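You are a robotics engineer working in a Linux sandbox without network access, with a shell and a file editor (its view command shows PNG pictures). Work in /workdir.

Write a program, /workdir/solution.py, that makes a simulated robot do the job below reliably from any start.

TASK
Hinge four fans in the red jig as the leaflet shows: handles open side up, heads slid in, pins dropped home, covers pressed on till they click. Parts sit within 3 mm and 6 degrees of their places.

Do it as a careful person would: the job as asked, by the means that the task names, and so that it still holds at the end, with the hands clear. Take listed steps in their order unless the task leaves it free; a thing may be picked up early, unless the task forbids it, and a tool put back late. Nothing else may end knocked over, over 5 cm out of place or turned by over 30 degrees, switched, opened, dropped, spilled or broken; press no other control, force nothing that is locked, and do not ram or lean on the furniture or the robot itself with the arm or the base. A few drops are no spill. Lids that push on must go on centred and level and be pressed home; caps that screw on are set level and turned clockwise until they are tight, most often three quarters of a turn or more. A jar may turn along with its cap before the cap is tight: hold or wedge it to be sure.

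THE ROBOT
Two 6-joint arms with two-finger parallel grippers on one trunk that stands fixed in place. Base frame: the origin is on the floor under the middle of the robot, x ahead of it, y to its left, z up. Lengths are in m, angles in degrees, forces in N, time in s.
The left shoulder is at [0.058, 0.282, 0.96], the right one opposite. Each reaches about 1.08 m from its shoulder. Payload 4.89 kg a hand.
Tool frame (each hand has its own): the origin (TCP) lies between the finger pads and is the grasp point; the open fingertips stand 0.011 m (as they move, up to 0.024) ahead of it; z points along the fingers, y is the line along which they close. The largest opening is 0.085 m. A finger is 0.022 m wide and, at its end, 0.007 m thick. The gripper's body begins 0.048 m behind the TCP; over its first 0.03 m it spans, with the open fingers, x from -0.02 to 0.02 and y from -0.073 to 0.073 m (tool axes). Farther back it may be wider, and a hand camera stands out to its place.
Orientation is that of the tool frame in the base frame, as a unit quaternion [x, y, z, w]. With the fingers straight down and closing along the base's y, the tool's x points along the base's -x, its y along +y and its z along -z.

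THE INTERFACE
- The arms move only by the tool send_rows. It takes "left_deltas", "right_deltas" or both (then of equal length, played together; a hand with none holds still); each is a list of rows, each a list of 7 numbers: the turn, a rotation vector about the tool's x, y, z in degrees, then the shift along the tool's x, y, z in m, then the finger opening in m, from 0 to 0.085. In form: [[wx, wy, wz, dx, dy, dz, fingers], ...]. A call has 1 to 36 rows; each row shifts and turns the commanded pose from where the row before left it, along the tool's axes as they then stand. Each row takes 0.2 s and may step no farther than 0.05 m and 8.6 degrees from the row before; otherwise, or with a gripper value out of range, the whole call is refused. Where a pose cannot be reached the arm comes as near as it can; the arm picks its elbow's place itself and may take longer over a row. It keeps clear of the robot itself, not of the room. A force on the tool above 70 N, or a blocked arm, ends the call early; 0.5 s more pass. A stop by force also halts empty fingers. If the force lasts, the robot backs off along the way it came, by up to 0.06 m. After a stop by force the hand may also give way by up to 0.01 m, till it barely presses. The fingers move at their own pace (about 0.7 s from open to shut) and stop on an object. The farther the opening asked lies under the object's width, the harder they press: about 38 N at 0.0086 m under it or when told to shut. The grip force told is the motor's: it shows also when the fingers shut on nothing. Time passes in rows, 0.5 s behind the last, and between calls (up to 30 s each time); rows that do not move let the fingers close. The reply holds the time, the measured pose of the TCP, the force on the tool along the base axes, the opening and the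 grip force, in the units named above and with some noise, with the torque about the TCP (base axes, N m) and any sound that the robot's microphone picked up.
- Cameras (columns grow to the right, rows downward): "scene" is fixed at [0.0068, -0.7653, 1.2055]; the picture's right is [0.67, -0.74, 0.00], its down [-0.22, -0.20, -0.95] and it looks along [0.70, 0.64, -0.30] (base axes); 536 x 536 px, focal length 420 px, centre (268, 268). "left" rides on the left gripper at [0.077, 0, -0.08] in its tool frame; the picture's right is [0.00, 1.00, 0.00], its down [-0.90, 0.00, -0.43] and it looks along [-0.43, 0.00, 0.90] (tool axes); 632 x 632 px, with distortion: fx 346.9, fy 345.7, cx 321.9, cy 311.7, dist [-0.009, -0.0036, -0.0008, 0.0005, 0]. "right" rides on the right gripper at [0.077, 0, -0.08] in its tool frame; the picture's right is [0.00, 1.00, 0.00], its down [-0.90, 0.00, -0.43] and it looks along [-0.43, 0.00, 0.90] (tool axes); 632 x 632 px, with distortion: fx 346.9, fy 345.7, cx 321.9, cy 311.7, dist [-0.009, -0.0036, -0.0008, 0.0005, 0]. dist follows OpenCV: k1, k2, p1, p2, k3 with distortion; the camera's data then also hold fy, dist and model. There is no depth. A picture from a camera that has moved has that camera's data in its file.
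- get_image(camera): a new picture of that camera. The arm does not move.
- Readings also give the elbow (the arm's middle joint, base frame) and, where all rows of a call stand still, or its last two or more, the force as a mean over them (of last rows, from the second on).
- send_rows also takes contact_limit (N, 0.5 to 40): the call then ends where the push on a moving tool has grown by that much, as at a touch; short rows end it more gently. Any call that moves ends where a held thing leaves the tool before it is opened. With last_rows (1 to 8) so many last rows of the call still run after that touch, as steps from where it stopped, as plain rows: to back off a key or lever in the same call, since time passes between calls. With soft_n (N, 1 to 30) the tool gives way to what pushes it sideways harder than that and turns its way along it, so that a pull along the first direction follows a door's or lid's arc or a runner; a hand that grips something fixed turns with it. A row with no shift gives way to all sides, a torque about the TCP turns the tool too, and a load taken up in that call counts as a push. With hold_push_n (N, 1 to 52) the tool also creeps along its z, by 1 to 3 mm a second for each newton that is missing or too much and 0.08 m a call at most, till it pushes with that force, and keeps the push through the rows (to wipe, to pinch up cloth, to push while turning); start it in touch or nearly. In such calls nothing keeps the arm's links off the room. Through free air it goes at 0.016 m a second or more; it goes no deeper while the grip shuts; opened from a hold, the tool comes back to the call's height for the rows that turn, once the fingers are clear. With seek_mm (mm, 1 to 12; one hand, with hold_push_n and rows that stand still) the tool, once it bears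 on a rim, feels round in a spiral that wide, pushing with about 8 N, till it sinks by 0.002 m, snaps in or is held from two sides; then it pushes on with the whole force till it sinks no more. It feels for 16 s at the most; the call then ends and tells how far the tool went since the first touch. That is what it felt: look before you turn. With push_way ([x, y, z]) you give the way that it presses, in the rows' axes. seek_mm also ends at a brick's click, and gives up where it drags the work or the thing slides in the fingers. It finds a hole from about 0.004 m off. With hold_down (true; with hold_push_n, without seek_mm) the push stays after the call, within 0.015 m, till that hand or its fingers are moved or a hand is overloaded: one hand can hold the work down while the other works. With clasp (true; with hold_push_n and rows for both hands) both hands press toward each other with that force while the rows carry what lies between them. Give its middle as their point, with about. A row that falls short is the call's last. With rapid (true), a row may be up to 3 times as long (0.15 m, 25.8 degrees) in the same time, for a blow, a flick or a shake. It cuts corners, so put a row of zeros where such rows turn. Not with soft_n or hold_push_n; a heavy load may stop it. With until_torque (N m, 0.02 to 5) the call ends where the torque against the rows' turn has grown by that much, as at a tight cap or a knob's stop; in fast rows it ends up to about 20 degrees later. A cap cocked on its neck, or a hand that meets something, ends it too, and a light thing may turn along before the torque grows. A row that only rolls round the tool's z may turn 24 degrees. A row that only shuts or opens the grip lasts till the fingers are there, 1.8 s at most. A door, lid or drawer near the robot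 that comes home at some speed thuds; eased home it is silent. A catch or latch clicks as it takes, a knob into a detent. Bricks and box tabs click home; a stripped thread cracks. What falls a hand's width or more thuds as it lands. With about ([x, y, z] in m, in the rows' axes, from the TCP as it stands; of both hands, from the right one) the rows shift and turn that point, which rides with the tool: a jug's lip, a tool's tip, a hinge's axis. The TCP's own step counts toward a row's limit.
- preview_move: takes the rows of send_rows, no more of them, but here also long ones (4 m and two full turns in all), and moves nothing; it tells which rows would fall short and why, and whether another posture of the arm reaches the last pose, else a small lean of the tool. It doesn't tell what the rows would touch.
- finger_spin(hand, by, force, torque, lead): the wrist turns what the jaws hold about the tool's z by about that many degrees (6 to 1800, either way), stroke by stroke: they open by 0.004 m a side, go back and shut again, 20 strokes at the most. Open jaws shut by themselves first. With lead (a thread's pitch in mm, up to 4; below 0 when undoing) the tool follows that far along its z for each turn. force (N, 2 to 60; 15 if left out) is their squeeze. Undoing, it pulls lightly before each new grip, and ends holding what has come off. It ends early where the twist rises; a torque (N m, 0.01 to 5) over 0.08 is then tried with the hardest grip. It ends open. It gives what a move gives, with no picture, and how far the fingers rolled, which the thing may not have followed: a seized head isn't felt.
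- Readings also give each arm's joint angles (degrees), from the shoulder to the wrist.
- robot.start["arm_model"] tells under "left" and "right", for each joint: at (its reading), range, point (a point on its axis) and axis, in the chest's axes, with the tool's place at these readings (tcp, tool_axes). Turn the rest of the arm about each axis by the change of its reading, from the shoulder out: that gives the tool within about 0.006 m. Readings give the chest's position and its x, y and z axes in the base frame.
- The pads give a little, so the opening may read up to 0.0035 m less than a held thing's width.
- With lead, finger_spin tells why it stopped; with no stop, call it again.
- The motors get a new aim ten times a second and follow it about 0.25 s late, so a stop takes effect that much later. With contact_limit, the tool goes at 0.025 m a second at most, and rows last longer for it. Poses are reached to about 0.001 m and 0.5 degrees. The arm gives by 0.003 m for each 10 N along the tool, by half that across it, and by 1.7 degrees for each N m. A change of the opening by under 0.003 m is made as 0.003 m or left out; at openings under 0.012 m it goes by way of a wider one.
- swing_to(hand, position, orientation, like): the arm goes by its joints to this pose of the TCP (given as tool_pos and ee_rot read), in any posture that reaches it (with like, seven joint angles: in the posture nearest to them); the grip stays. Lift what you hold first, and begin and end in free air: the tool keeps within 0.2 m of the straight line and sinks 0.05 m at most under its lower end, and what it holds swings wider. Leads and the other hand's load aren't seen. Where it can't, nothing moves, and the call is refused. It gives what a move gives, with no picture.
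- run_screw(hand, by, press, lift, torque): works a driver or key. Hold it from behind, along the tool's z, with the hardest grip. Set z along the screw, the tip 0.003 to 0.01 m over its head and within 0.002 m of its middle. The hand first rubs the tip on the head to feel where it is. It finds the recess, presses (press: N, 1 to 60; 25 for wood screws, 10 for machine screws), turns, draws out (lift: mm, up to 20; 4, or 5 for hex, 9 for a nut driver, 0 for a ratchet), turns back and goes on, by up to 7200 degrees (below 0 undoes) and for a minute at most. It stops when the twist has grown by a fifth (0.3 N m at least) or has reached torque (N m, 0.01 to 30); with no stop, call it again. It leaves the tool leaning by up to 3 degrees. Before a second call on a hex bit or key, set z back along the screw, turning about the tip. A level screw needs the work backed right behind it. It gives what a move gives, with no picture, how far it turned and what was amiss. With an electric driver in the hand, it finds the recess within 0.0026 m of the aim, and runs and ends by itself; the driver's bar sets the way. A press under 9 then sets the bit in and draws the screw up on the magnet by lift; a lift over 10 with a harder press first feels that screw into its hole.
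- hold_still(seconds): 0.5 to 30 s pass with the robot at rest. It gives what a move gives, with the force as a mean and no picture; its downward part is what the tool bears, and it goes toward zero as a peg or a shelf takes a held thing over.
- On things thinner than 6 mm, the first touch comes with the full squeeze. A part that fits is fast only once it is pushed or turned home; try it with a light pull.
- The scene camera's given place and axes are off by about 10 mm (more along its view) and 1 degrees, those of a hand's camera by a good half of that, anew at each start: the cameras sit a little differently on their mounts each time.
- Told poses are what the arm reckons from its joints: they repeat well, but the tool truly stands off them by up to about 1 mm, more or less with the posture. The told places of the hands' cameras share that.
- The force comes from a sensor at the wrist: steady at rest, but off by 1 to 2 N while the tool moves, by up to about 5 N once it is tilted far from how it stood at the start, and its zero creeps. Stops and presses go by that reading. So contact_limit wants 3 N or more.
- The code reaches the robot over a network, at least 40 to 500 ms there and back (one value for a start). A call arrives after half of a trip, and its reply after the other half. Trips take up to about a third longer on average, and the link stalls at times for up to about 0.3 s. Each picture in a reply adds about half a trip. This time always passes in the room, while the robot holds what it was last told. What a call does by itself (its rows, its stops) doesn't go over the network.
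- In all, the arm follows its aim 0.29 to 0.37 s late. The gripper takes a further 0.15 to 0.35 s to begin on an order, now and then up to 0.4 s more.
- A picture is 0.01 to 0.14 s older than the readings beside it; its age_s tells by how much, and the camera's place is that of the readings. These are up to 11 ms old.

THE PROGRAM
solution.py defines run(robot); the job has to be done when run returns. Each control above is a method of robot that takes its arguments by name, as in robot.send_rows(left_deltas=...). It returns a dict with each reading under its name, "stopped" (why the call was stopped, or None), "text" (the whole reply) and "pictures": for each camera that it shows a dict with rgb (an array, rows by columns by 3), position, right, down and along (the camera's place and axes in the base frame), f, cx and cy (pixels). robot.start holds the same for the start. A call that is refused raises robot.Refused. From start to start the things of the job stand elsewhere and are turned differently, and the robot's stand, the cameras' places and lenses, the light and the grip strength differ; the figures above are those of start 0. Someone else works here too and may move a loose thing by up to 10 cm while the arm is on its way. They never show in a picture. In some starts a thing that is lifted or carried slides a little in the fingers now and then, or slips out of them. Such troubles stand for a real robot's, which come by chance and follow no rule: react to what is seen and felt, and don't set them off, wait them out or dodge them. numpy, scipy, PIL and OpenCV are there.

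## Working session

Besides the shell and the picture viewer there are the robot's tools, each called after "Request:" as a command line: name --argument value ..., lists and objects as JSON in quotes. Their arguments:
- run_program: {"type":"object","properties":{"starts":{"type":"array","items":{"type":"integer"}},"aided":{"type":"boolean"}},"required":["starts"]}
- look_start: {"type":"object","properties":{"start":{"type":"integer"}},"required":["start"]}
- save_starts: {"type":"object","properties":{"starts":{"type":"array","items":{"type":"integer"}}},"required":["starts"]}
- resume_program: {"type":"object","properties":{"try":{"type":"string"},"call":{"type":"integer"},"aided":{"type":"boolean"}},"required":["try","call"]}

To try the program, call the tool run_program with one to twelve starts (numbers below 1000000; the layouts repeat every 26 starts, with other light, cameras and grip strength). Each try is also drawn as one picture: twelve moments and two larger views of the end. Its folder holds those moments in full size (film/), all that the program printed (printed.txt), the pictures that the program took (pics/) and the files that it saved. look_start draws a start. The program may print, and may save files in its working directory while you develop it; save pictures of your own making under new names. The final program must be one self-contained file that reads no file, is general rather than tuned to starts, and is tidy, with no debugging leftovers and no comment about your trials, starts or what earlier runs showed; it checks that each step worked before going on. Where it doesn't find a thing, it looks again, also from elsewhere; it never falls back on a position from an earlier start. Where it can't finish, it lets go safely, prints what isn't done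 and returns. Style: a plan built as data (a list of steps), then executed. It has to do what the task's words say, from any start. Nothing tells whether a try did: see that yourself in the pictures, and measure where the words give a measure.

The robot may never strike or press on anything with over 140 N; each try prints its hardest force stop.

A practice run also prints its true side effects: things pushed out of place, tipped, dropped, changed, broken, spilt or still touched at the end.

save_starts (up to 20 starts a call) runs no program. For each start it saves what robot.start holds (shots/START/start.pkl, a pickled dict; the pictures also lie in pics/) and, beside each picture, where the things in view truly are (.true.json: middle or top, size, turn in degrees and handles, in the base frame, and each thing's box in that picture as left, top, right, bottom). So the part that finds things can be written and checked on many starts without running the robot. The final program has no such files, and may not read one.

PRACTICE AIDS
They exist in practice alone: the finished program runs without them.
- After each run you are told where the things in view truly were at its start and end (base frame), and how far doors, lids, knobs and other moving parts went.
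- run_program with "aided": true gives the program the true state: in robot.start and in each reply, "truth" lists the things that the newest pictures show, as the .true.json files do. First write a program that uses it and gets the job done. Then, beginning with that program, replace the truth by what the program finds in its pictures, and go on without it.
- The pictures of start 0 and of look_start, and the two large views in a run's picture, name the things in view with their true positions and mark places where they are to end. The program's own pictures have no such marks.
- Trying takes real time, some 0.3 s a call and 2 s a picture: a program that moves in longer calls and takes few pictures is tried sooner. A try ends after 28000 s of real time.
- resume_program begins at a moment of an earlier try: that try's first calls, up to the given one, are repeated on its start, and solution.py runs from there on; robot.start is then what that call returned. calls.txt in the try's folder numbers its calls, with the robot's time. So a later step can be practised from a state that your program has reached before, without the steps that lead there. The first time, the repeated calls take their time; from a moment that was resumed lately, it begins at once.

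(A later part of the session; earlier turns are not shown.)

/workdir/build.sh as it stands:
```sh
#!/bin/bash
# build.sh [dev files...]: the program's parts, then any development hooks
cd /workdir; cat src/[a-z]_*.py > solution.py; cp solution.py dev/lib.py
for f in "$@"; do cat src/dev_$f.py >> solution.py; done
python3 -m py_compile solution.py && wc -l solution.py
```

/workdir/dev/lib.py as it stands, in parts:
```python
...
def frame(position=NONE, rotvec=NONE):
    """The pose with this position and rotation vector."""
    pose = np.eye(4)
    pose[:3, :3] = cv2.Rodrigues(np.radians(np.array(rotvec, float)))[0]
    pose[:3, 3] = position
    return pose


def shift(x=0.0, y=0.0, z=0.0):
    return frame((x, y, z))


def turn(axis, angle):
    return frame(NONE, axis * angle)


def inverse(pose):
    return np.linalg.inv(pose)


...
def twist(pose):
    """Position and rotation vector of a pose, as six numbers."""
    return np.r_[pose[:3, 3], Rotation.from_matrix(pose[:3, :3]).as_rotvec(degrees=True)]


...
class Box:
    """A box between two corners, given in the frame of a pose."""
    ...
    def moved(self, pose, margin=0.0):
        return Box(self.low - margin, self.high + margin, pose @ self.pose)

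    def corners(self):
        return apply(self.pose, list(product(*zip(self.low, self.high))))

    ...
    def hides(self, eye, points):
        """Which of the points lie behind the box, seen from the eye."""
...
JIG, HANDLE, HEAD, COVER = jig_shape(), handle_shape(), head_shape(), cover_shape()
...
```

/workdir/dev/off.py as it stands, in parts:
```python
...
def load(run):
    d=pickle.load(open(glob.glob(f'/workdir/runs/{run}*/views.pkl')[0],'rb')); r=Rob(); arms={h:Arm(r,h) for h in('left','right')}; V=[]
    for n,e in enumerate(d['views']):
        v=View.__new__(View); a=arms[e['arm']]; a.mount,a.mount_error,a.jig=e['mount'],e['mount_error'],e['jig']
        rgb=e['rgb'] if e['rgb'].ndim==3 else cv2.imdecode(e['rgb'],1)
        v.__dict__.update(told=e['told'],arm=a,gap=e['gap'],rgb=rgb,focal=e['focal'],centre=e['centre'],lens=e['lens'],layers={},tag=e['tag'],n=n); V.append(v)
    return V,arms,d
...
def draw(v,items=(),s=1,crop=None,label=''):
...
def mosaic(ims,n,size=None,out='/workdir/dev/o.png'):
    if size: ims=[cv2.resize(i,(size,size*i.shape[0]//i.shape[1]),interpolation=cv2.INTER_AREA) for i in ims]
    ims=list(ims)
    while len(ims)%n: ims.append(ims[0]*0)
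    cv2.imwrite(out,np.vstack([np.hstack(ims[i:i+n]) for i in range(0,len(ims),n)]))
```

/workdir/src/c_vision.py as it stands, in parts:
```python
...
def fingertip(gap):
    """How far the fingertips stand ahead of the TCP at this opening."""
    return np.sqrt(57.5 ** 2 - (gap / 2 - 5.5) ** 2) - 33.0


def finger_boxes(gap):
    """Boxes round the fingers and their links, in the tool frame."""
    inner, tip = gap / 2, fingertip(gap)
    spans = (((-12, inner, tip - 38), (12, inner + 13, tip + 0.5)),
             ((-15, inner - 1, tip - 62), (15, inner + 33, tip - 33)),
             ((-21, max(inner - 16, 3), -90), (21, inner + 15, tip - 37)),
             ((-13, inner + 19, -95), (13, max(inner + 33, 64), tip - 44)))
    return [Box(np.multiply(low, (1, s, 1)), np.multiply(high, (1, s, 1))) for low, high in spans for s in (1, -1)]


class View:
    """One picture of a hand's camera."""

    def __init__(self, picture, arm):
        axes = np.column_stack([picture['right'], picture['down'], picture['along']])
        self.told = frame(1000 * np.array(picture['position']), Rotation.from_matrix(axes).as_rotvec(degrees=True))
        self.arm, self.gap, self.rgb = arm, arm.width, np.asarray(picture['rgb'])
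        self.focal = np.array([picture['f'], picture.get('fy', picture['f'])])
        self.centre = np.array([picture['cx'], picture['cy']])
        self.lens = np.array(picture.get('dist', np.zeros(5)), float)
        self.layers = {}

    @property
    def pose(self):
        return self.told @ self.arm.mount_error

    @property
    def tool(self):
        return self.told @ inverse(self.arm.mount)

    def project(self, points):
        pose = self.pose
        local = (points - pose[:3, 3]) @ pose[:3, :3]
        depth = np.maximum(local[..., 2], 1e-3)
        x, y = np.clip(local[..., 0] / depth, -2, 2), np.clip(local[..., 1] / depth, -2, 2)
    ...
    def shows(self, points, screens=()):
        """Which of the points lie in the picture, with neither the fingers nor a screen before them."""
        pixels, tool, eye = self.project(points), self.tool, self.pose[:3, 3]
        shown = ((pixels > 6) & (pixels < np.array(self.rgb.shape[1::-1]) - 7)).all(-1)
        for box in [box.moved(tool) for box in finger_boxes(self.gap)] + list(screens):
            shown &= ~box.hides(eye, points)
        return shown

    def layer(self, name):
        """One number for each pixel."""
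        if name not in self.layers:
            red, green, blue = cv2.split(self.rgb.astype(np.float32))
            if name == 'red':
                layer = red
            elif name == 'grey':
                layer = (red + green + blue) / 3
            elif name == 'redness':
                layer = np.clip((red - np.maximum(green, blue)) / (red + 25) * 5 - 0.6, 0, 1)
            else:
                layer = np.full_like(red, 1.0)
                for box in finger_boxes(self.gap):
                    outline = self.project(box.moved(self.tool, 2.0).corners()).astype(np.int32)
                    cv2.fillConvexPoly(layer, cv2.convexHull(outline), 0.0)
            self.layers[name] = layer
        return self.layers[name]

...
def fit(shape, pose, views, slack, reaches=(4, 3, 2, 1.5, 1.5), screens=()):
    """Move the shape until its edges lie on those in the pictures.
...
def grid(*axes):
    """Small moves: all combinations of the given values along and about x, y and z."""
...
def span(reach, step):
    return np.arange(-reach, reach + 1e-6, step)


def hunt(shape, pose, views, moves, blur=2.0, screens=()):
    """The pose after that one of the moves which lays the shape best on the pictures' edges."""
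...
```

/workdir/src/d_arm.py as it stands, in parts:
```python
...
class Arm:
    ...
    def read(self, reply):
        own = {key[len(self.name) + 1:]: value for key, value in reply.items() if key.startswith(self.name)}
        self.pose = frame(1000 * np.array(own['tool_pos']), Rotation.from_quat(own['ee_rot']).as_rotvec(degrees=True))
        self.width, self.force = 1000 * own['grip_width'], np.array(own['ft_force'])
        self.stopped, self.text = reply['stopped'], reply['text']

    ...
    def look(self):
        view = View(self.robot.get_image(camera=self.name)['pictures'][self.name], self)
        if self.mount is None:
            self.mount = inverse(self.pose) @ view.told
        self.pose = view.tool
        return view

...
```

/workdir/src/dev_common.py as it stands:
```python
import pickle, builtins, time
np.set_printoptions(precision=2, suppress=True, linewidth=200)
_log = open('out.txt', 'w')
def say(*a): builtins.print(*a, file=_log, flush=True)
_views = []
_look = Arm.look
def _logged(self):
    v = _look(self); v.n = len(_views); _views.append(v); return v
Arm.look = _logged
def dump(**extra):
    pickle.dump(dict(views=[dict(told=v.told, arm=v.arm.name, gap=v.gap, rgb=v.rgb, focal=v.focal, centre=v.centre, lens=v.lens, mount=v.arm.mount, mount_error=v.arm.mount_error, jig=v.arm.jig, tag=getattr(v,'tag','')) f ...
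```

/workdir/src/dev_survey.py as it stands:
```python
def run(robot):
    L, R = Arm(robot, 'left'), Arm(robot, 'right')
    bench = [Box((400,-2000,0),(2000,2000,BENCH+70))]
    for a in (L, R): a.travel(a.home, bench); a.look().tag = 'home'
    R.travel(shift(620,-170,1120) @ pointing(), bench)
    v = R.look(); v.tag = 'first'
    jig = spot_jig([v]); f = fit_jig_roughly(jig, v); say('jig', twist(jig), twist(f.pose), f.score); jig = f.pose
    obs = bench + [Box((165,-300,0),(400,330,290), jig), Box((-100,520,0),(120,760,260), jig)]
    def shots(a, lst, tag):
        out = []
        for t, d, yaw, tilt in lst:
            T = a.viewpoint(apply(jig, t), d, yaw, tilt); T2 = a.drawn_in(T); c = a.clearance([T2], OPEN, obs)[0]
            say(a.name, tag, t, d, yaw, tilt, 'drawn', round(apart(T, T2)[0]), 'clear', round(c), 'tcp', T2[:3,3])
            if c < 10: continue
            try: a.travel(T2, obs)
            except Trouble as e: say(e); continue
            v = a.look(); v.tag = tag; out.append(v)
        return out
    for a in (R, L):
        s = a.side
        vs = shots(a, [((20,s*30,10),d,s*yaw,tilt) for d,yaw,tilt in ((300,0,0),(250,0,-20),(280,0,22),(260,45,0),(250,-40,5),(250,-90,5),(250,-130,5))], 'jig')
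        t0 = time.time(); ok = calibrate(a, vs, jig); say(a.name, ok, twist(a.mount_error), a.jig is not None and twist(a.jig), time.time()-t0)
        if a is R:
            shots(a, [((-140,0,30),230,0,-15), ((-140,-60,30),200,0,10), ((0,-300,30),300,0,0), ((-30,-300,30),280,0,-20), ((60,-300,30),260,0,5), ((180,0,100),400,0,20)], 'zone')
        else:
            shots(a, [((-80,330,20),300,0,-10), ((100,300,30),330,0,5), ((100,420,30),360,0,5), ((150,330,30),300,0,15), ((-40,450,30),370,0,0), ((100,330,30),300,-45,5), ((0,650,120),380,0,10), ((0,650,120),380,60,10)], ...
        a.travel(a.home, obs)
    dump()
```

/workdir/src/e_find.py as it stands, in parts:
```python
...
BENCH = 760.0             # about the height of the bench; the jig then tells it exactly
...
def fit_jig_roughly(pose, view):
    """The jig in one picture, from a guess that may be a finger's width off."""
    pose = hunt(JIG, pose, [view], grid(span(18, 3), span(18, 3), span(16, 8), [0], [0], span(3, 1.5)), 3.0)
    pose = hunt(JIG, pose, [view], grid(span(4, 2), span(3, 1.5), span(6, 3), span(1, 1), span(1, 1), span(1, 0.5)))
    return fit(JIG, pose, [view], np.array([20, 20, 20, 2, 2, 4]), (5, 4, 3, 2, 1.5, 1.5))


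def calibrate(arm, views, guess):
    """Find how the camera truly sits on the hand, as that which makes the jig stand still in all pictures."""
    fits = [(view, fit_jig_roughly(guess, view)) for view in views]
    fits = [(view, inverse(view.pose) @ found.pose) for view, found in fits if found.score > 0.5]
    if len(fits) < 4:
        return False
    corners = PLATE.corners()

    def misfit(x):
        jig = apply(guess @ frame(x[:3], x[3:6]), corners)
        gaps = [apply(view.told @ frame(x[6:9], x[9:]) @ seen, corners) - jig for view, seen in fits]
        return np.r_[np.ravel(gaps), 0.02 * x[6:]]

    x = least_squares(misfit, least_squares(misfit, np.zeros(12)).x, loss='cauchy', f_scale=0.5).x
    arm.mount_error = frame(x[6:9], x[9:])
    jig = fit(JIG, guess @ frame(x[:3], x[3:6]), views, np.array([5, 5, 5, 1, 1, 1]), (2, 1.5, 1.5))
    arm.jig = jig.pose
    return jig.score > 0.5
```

```bash
cd /workdir; cat runs/009_start0/out.txt runs/009_start5/out.txt; cd dev; cat > t.py <<'E'
from off import *
V,A,d=load('009_start5')
mosaic([draw(v,[(JIG,v.arm.jig)] if v.tag=='jig' else []) for v in V[2:]],6,330)
E
python3 t.py
```

```text
jig [ 806.1 -170.   760.     0.     0.     0. ] [ 802.18 -170.69  767.2     0.61   -3.78    0.81] 0.5827586206896552
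right jig (20, -30, 10) 300 0 0 drawn 0 clear 55 tcp [ 769.99 -201.26  969.61]
right jig (20, -30, 10) 250 0 -20 drawn 16 clear 25 tcp [ 827.93 -205.53  926.05]
right jig (20, -30, 10) 280 0 22 drawn 0 clear 55 tcp [ 716.8  -201.25  922.7 ]
right jig (20, -30, 10) 260 -45 0 drawn 0 clear 55 tcp [ 796.85 -176.47  933.49]
right jig (20, -30, 10) 250 40 5 drawn 0 clear 55 tcp [ 789.38 -228.74  921.25]
right jig (20, -30, 10) 250 90 5 drawn 0 clear 55 tcp [ 822.61 -243.58  921.25]
right jig (20, -30, 10) 250 130 5 drawn 0 clear 24 tcp [ 850.12 -233.06  921.25]
right True [-0.09 -3.14  4.32  0.09  0.03  0.2 ] [ 809.64 -170.59  760.91    0.05   -0.06   -0.13] 1.197861909866333
right zone (-140, 0, 30) 230 0 -15 drawn 0 clear 55 tcp [ 672.62 -173.65  917.39]
right zone (-140, -60, 30) 200 0 10 drawn 0 clear 43 tcp [ 635.03 -233.62  885.32]
right zone (0, -300, 30) 300 0 0 drawn 0 clear 55 tcp [ 752.63 -471.71  985.48]
right zone (-30, -300, 30) 280 0 -20 drawn 0 clear 55 tcp [ 793.2  -472.12  969.8 ]
right zone (60, -300, 30) 260 0 5 drawn 0 clear 55 tcp [ 816.29 -470.86  949.7 ]
right zone (180, 0, 100) 400 0 20 drawn 0 clear 55 tcp [ 789.66 -170.13 1111.11]
left jig (20, 30, 10) 300 0 0 drawn 32 clear 55 tcp [ 743.86 -120.8   970.07]
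left jig (20, 30, 10) 250 0 -20 drawn 152 clear 55 tcp [718.77 -52.07 926.58]
left jig (20, 30, 10) 280 0 22 drawn 0 clear 55 tcp [ 715.85 -140.64  923.12]
left jig (20, 30, 10) 260 45 0 drawn 56 clear 55 tcp [ 752.62 -130.41  933.97]
left jig (20, 30, 10) 250 -40 5 drawn 0 clear 55 tcp [ 787.91 -112.85  921.72]
left jig (20, 30, 10) 250 -90 5 drawn 16 clear 55 tcp [807.72 -88.36 921.72]
left jig (20, 30, 10) 250 -130 5 drawn 64 clear 55 tcp [795.52 -71.82 921.72]
left True [ 1.34 -1.37  3.59  0.26 -0.05  0.55] [ 810.68 -169.42  760.91   -0.16   -0.09    0.06] 1.294588565826416
left zone (-80, 330, 20) 300 0 -10 drawn 0 clear 55 tcp [698.18 157.81 982.66]
left zone (100, 300, 30) 330 0 5 drawn 0 clear 55 tcp [ 811.84  130.17 1018.64]
left zone (100, 420, 30) 360 0 5 drawn 0 clear 44 tcp [ 794.88  250.13 1045.72]
left zone (150, 330, 30) 300 0 15 drawn 0 clear 55 tcp [845.27 160.87 981.67]
left zone (-40, 450, 30) 370 0 0 drawn 0 clear 25 tcp [ 671.55  278.19 1053.54]
left zone (100, 330, 30) 300 -45 5 drawn 0 clear 55 tcp [846.63 208.69 993.1 ]
left zone (0, 650, 120) 380 0 10 drawn 0 clear 55 tcp [ 653.89  477.7  1138.02]
left zone (0, 650, 120) 380 60 10 drawn 0 clear 55 tcp [ 719.52  364.36 1138.02]
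jig [ 796.1 -160.   760.     0.     0.     0. ] [ 796.54 -164.37  754.06    1.28   -3.76    0.23] 0.5620689655172414
right jig (20, -30, 10) 300 0 0 drawn 0 clear 55 tcp [ 763.64 -194.59  955.61]
right jig (20, -30, 10) 250 0 -20 drawn 8 clear 18 tcp [ 829.26 -196.9   912.24]
right jig (20, -30, 10) 280 0 22 drawn 0 clear 55 tcp [ 710.68 -194.63  908.6 ]
right jig (20, -30, 10) 260 -45 0 drawn 0 clear 55 tcp [ 791.08 -169.81  919.53]
right jig (20, -30, 10) 250 40 5 drawn 0 clear 55 tcp [ 782.86 -222.52  907.27]
right jig (20, -30, 10) 250 90 5 drawn 0 clear 55 tcp [ 816.14 -237.89  907.27]
right jig (20, -30, 10) 250 130 5 drawn 0 clear 24 tcp [ 843.98 -227.65  907.27]
right True [-2.9   4.84 -3.68 -0.12 -0.41 -0.56] [ 809.29 -170.08  760.01   -0.01   -0.05   -0.01] 1.2820017337799072
right zone (-140, 0, 30) 230 0 -15 drawn 0 clear 55 tcp [ 666.56 -165.7   903.96]
right zone (-140, -60, 30) 200 0 10 drawn 0 clear 28 tcp [ 628.62 -225.73  871.05]
right zone (0, -300, 30) 300 0 0 drawn 0 clear 55 tcp [ 743.67 -465.04  968.24]
right zone (-30, -300, 30) 280 0 -20 drawn 0 clear 55 tcp [ 784.13 -465.17  952.75]
right zone (60, -300, 30) 260 0 5 drawn 0 clear 55 tcp [ 807.43 -464.91  932.45]
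right zone (180, 0, 100) 400 0 20 drawn 0 clear 55 tcp [ 783.7  -165.93 1097.16]
left jig (20, 30, 10) 300 0 0 drawn 16 clear 55 tcp [ 750.57 -124.46  957.43]
left jig (20, 30, 10) 250 0 -20 drawn 144 clear 55 tcp [719.36 -50.72 914.09]
left jig (20, 30, 10) 280 0 22 drawn 0 clear 55 tcp [ 710.   -134.38  910.29]
left jig (20, 30, 10) 260 45 0 drawn 40 clear 55 tcp [ 759.26 -134.58  921.32]
left jig (20, 30, 10) 250 -40 5 drawn 0 clear 55 tcp [ 782.33 -106.35  909.03]
left jig (20, 30, 10) 250 -90 5 drawn 8 clear 55 tcp [809.21 -86.37 909.03]
left jig (20, 30, 10) 250 -130 5 drawn 56 clear 55 tcp [797.26 -70.16 909.03]
left True [ -2.67 -23.28  44.57  -0.33  -0.31   0.51] [ 806.86 -171.2   710.03   -0.07   -0.08   -1.12] 1.200566291809082
left zone (-80, 330, 20) 300 0 -10 drawn 0 clear 55 tcp [695.29 165.   973.74]
left zone (100, 300, 30) 330 0 5 drawn 0 clear 55 tcp [ 808.65  135.4  1009.19]
left zone (100, 420, 30) 360 0 5 drawn 0 clear 41 tcp [ 792.86  255.38 1037.72]
left zone (150, 330, 30) 300 0 15 drawn 0 clear 55 tcp [842.35 165.54 972.47]
left zone (-40, 450, 30) 370 0 0 drawn 0 clear 23 tcp [ 669.82  284.91 1045.99]
left zone (100, 330, 30) 300 -45 5 drawn 0 clear 55 tcp [844.07 214.14 984.01]
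left zone (0, 650, 120) 380 0 10 drawn 0 clear 55 tcp [ 654.11  482.97 1132.77]
left zone (0, 650, 120) 380 60 10 drawn 0 clear 55 tcp [ 719.64  369.03 1132.77]
```

View /workdir/dev/o.png

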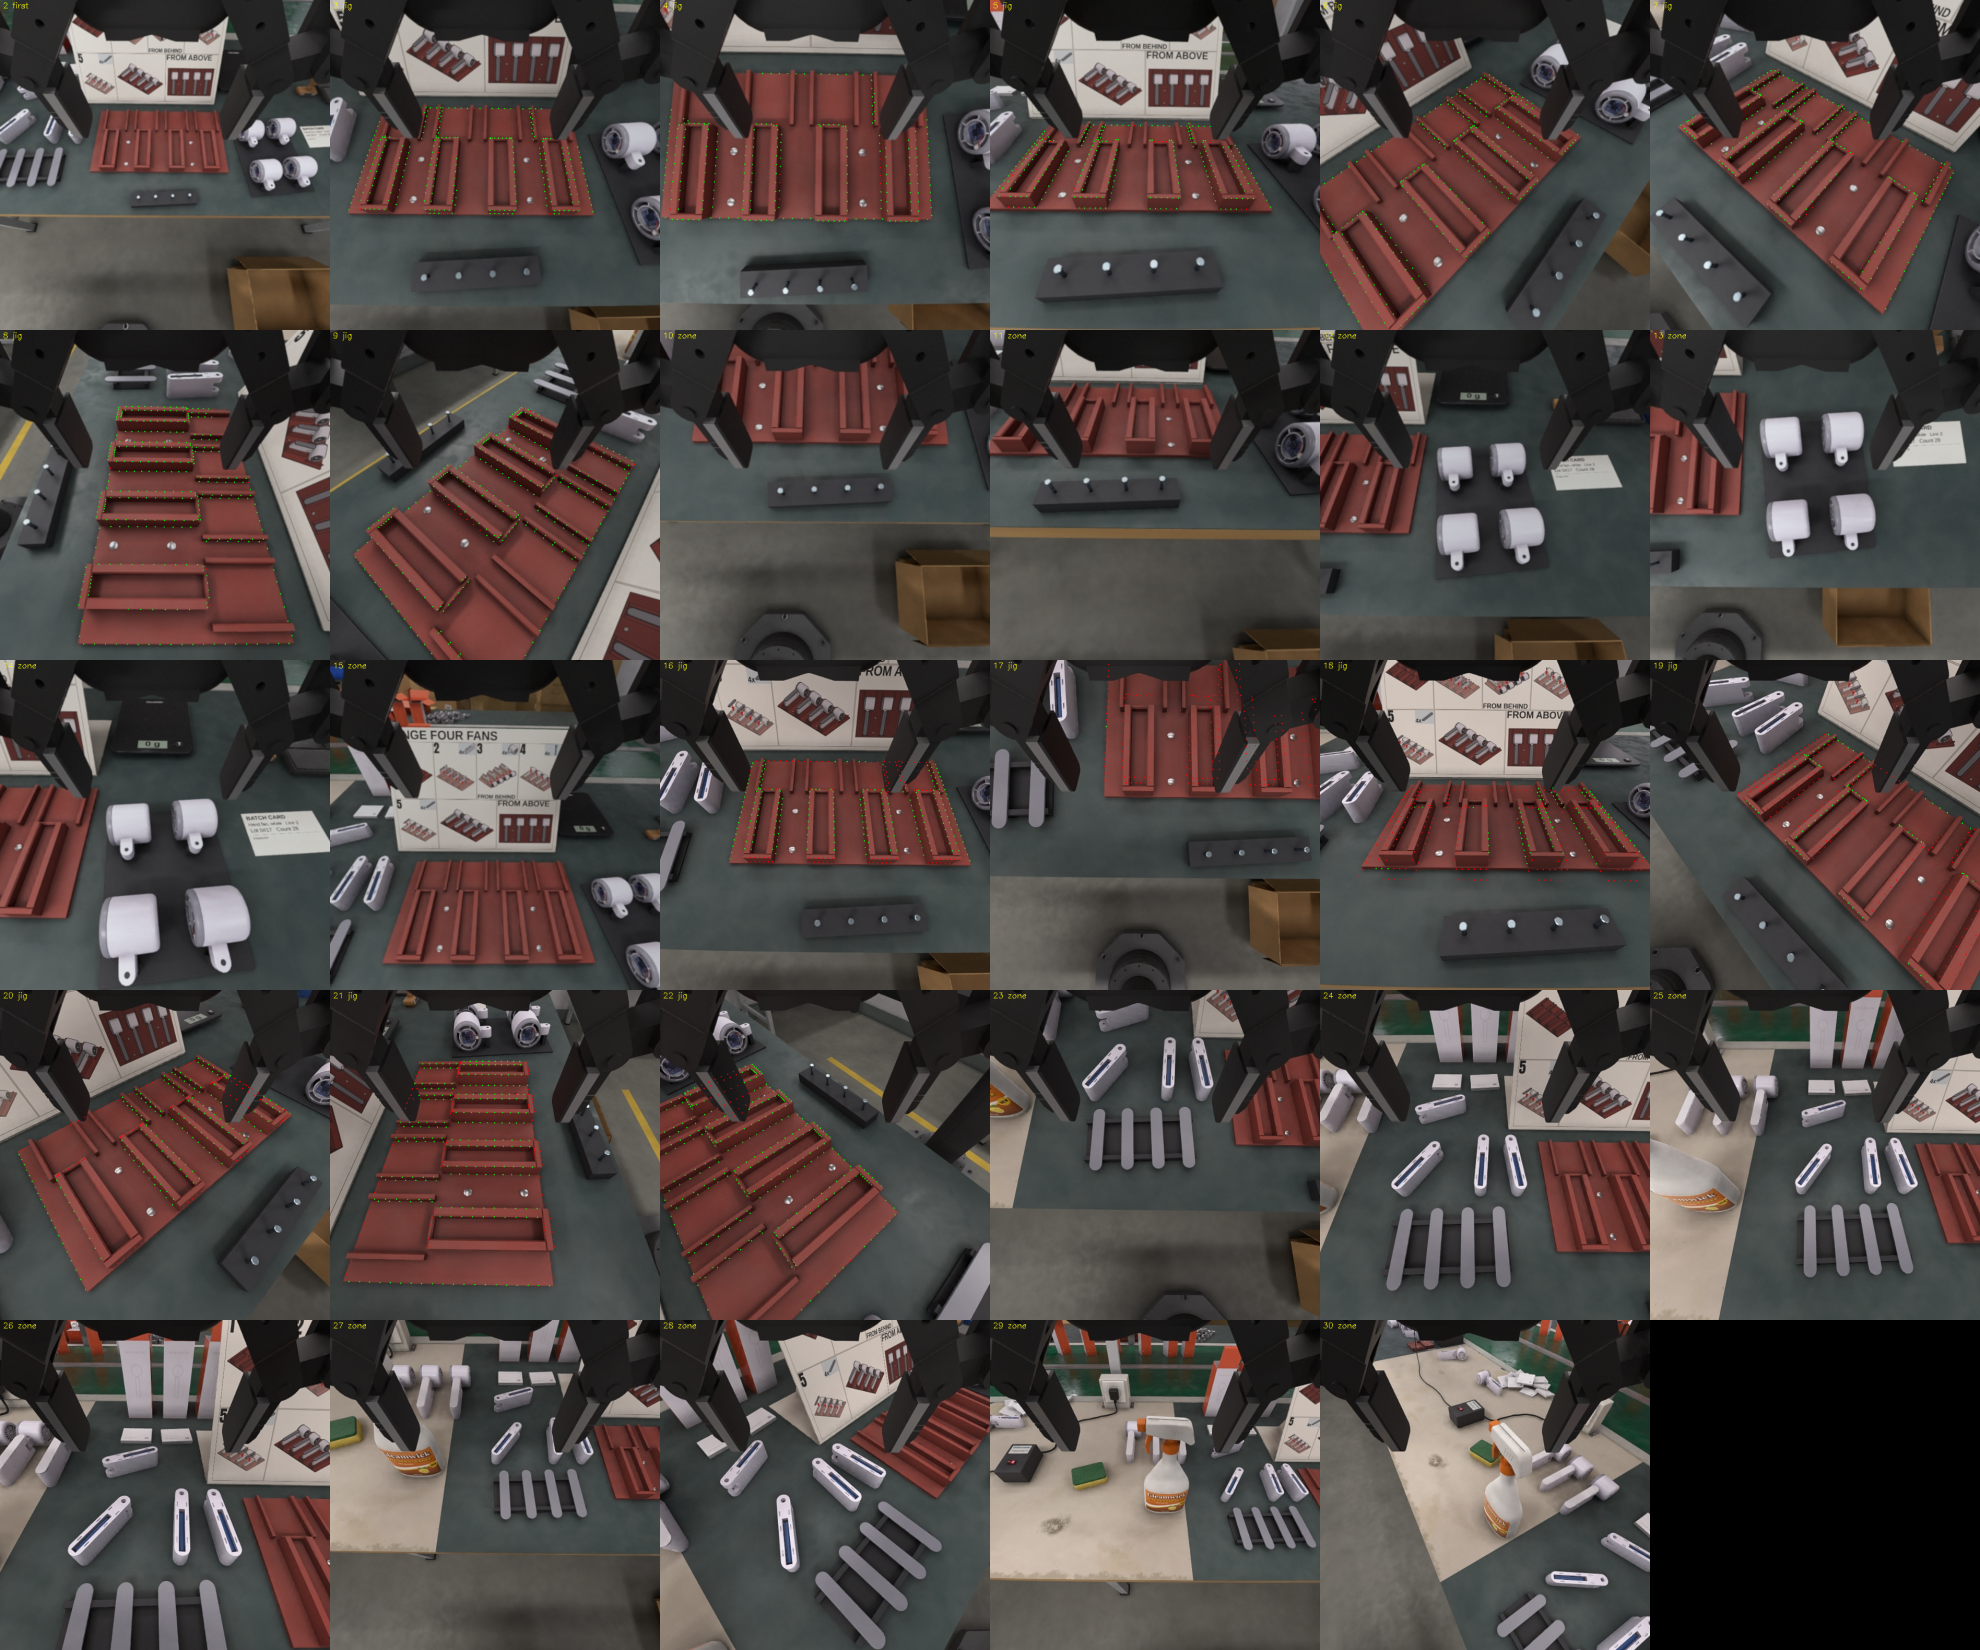

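```bash
cd /workdir/dev; cat > t.py <<'E'
from off import *
for run in('009_start0','009_start5'):
    V,A,d=load(run); J=A['right'].jig; ims=[]
    for a in A.values(): a.mount_error=np.eye(4)
    for v in V:
        if v.tag not in('jig','first'): continue
        pose=J
        p1 = hunt(JIG, pose, [v], grid(span(18, 3), span(18, 3), span(16, 8), [0], [0], span(3, 1.5)), 3.0)
        p2 = hunt(JIG, p1, [v], grid(span(4, 2), span(3, 1.5), span(6, 3), span(1, 1), span(1, 1), span(1, 0.5)))
        f=fit(JIG, p2, [v], np.array([20, 20, 20, 2, 2, 4]), (5, 4, 3, 2, 1.5, 1.5))
        print(v.n,v.arm.name,twist(inverse(J)@p1),twist(inverse(J)@p2),twist(inverse(J)@f.pose),round(f.score,2),f.count)
        ims.append(draw(v,[(JIG,f.pose)]))
mosaic(ims[8:11],3)
E
python3 t.py
```

```text
2 right [-12.   0.   8.  -0.  -0.   0.] [-10.   0.   5.  -1.  -1.   0.] [-7.44 -0.12  6.31  0.57 -3.7   0.96] 0.58 290
3 right [ 0.  0.  8. -0. -0.  0.] [ 2.  0.  5. -0. -0.  0.] [ 1.42 -0.23  5.28 -0.1  -0.1   0.18] 0.98 290
4 right [ 3.  0.  8. -0. -0.  0.] [ 3.   0.   5.  -0.  -0.   0.5] [ 3.07 -0.01  4.81 -0.05 -0.13  0.19] 0.98 260
5 right [-3.  0.  8. -0. -0.  0.] [ 1.  0.  5. -0. -1.  0.] [-0.94 -0.09  5.48 -0.18 -0.11  0.13] 0.97 312
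6 right [ 0.  0.  8. -0. -0.  0.] [ 2.  -1.5  5.  -0.  -0.   0.5] [ 0.82 -1.06  5.31 -0.16  0.07  0.18] 0.98 302
7 right [ 0.  0.  8. -0. -0.  0.] [ 2.  0.  5. -0. -0.  0.] [ 0.69  0.44  5.39 -0.03 -0.15  0.15] 0.98 291
8 right [ 0.  0.  8. -0. -0.  0.] [ 0.  0.  5. -0. -1.  0.] [ 0.09  0.74  5.41  0.06 -0.13  0.14] 0.99 353
9 right [ 0.  0.  8. -0. -0.  0.] [ 0.  0.  5. -0. -0.  0.] [-0.64  0.79  5.77  0.16 -0.03  0.15] 0.94 343
16 left [ 3.   0.   8.  -0.   0.   1.5] [ 3.  0.  5. -0.  0.  1.] [ 2.57  0.11  4.49 -0.37 -0.28  0.74] 1.0 300
17 left [-3.   0.   0.  -0.   0.   1.5] [-5.04  1.45  3.   -0.01  1.    1.  ] [-4.1   1.37  4.07 -0.18  0.48  0.94] 0.7 134
18 left [-3.   0.   8.  -0.   0.   1.5] [ 1.    0.1   5.   -1.   -0.01  0.5 ] [ 0.28 -0.08  4.54 -0.58 -0.27  0.56] 0.97 305
19 left [ 6.  3.  0. -0. -0.  0.] [ 4.   1.5  3.  -0.  -0.   0.5] [ 3.09  1.14  4.23 -0.13 -0.35  0.72] 0.95 260
20 left [ 0.   3.   8.  -0.   0.   1.5] [ 2.08  0.05  5.   -0.    0.    1.  ] [ 1.03  0.08  4.68 -0.54 -0.05  0.69] 0.99 272
21 left [ 0.   3.   8.  -0.   0.   1.5] [ 0.04  1.5   5.   -0.01  1.    0.5 ] [ 0.28  0.83  4.69 -0.45  0.26  0.69] 1.0 342
22 left [ 0.   0.   0.  -0.   0.   1.5] [-0.08  3.    6.   -0.01  1.    0.5 ] [ 0.33  2.01  4.42 -0.24  0.29  0.71] 0.99 282
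2 right [-15.   6.  -8.  -0.   0.  -0.] [-15.    6.   -8.   -0.   -1.   -0.5] [-12.7    5.72  -6.03   1.18  -3.73   0.19] 0.54 290
3 right [-3.  6. -8. -0.  0. -0.] [-3.   4.5 -5.   1.   1.   0. ] [-3.02  5.03 -5.24  0.6   0.1  -0.31] 0.94 288
4 right [-3.  6. -8. -0.  0. -0.] [-5.   4.5 -5.   1.   0.  -0.5] [-4.72  4.83 -3.92  0.47  0.1  -0.54] 0.93 255
5 right [ 0.  6. -8. -0.  0. -0.] [-2.   4.5 -5.   1.   1.   0. ] [-1.38  5.24 -5.95  0.67  0.14 -0.04] 0.91 305
6 right [ 3.  6. -8. -0.  0. -0.] [ 1.   6.  -5.  -0.   0.  -0.5] [ 1.18  5.74 -5.22  0.51 -0.29 -0.3 ] 0.98 294
7 right [-3.  3. -8. -0.  0. -0.] [-5.   1.5 -5.   1.   1.   0. ] [-5.06  1.92 -5.61  0.4   0.48 -0.28] 0.95 287
8 right [-6. -3. -8. -0.  0. -0.] [-4.  -3.  -5.   0.   1.  -0.5] [-4.65 -2.67 -5.84 -0.14  0.64 -0.3 ] 0.95 339
9 right [-3. -6. -8. -0.  0. -0.] [-1.  -6.  -5.   0.   1.  -0.5] [-1.79 -5.21 -6.11 -0.48  0.43 -0.28] 0.91 323
16 left [-3.  3.  0. -0.  0. -0.] [-3.   3.   0.   0.   1.  -0.5] [-2.75  3.23 -0.51  0.02  0.33 -0.55] 0.94 305
17 left [-12.   3.   0.  -0.   0.  -0.] [-12.   3.   0.   0.   1.  -0.] [-12.06   2.63   0.21  -0.14   0.98  -0.36] 0.64 132
18 left [-3.  3.  0. -0.  0. -0.] [-1.   3.  -3.  -0.   0.  -0.5] [-2.72  3.51 -1.71  0.16  0.32 -0.52] 0.94 307
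19 left [-3.  0.  0. -0.  0. -0.] [-5.  -0.   0.  -0.   0.  -0.5] [-4.38  0.41 -0.47 -0.19  0.22 -0.55] 0.99 254
20 left [ 0.  6.  0. -0.  0. -0.] [-0.   4.5  0.   0.   1.  -0.5] [ 0.02  4.45 -0.65  0.21  0.26 -0.53] 0.95 270
21 left [ 3.  3.  0. -0.  0. -0.] [ 3.   3.   0.  -0.   0.  -0.5] [ 2.85  2.87 -0.66  0.31  0.04 -0.56] 0.99 334
22 left [ 3. -0.  0. -0.  0. -0.] [ 3.  -0.   0.  -0.   0.  -0.5] [ 3.71 -0.12 -0.57  0.22 -0.22 -0.54] 0.98 283
```

View /workdir/dev/o.png

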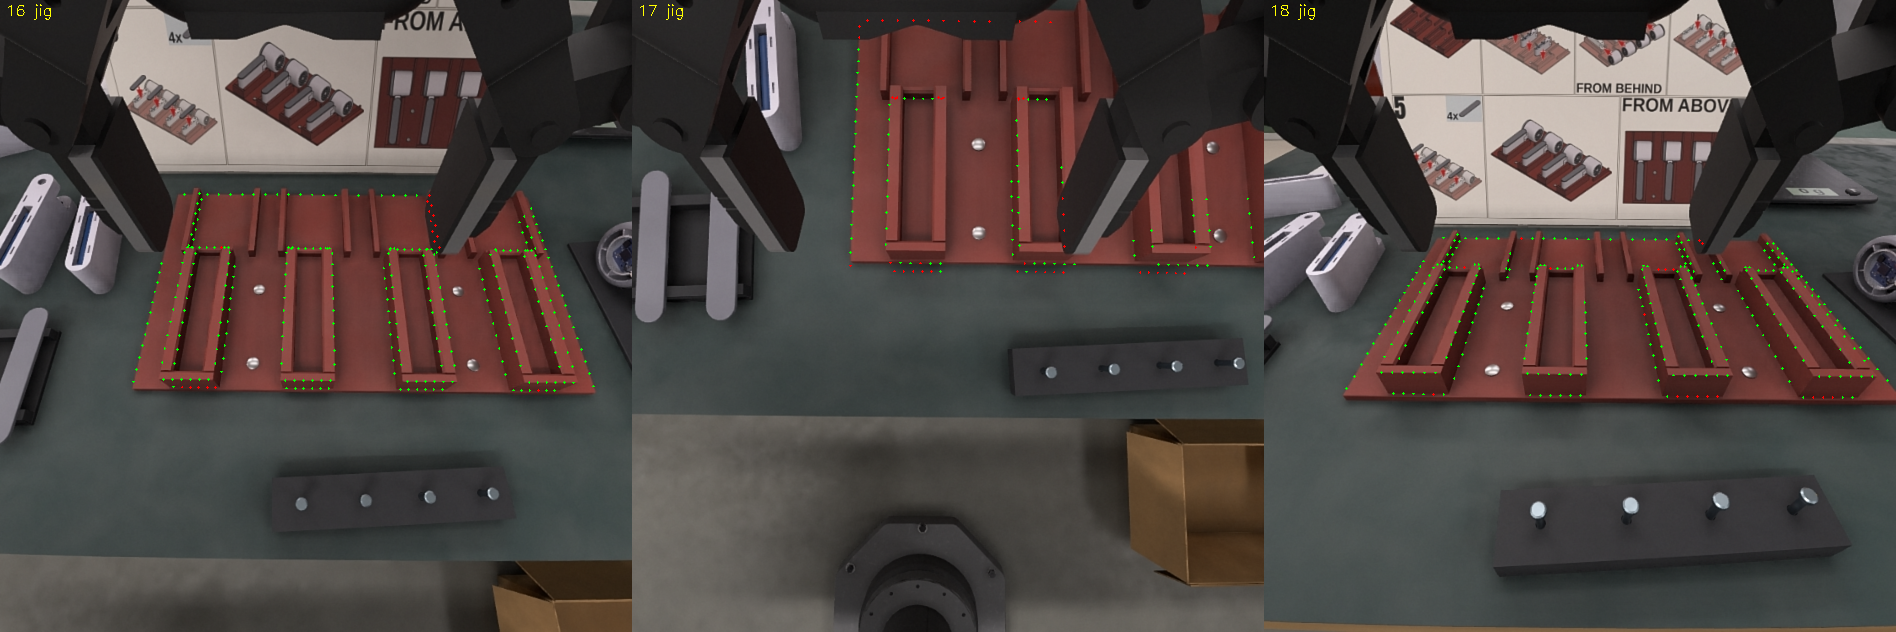

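```bash
cd /workdir; python3 - <<'E'
import re
p='src/c_vision.py'; s=open(p).read()
a=s.index('def finger_boxes'); b=s.index('class View')
s=s[:a]+'''def finger_boxes(gap):
    """Boxes round the palm, the fingers and their links, in the tool frame."""
    inner, tip = gap / 2, fingertip(gap)
    link = shift(0, 13, -77.5) @ turn(X, -np.degrees(np.arcsin((inner - 5.5) / 57.5)))
    finger = [Box((-12, inner, tip - 38), (12, inner + 13, tip + 0.5)),
              Box((-15, inner - 1, tip - 62), (15, inner + 33, tip - 33)),
              Box((-20, -7, 0), (20, 7, 64), link),
              Box((-13, inner + 19, -95), (13, max(inner + 33, 64), tip - 44))]
    return finger + [box.moved(turn(Z, 180)) for box in finger] + [Box((-38, -38, -130), (38, 38, -63))]


'''+s[b:]
s=s.replace("        for box in [box.moved(tool) for box in finger_boxes(self.gap)] + list(screens):\n            shown &= ~box.hides(eye, points)\n",
"        for box in self.fingers + list(screens):\n            shown &= ~box.hides(eye, points)\n")
s=s.replace("pixels, tool, eye = self.project(points), self.tool, self.pose[:3, 3]","pixels, eye = self.project(points), self.pose[:3, 3]")
s=s.replace("""    @property
    def tool(self):
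        return self.told @ inverse(self.arm.mount)

""","")
s=s.replace("""        self.arm, self.gap, self.rgb = arm, arm.width, np.asarray(picture['rgb'])
""","""        if arm.mount is None:
            arm.mount = inverse(arm.pose) @ self.told
        self.arm, self.tool, self.rgb = arm, self.told @ inverse(arm.mount), np.asarray(picture['rgb'])
        self.fingers = [box.moved(self.tool, 0.5) for box in finger_boxes(arm.width)]
""")
s=s.replace("""                for box in finger_boxes(self.gap):
                    outline = self.project(box.moved(self.tool, 2.0).corners()).astype(np.int32)
""","""                for box in self.fingers:
                    outline = self.project(box.corners()).astype(np.int32)
""")
open(p,'w').write(s)
p='src/d_arm.py'; s=open(p).read()
s=s.replace("""        if self.mount is None:
            self.mount = inverse(self.pose) @ view.told
""","")
open(p,'w').write(s)
p='src/e_find.py'; s=open(p).read()
s=s.replace("if found.score > 0.5]","if found.score > 0.8]").replace("return np.r_[np.ravel(gaps), 0.02 * x[6:]]","return np.r_[np.ravel(gaps), 0.05 * x[6:], jig[0, 2] - BENCH]").replace("return jig.score > 0.5","return jig.score > 0.75")
s=s.replace("""    x = least_squares(misfit, least_squares(misfit, np.zeros(12)).x, loss='cauchy', f_scale=0.5).x""","""    x = least_squares(misfit, np.zeros(12), loss='soft_l1', f_scale=0.5).x""")
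open(p,'w').write(s)
p='src/dev_common.py'; s=open(p).read()
s=s.replace("v.n = len(_views);","v.n = len(_views); v.gap = self.width;")
open(p,'w').write(s)
p='dev/off.py'; s=open(p).read()
s=s.replace("; V.append(v)","; v.tool=v.told@inverse(a.mount); v.fingers=[b.moved(v.tool,0.5) for b in finger_boxes(v.gap)]; V.append(v)")
open(p,'w').write(s)
p='src/dev_survey.py'; s=open(p).read()
s=s.replace("f = fit_jig_roughly(jig, v); say('jig', twist(jig), twist(f.pose), f.score); jig = f.pose","say('jig', twist(jig))")
s=s.replace("((20,s*30,10),d,s*yaw,tilt) for d,yaw,tilt in ((300,0,0),(250,0,-20),(280,0,22),(260,45,0),(250,-40,5),(250,-90,5),(250,-130,5))","((20,s*50,10),d,s*yaw,tilt) for d,yaw,tilt in ((300,0,0),(270,0,30),(260,45,10),(250,-40,-12),(260,-45,30),(250,-90,5),(250,-130,10))")
s=s.replace("        if a is R:\n","        jig = a.jig\n        if a is R:\n")
open(p,'w').write(s)
E
./build.sh common survey
```

```text
688 solution.py
```

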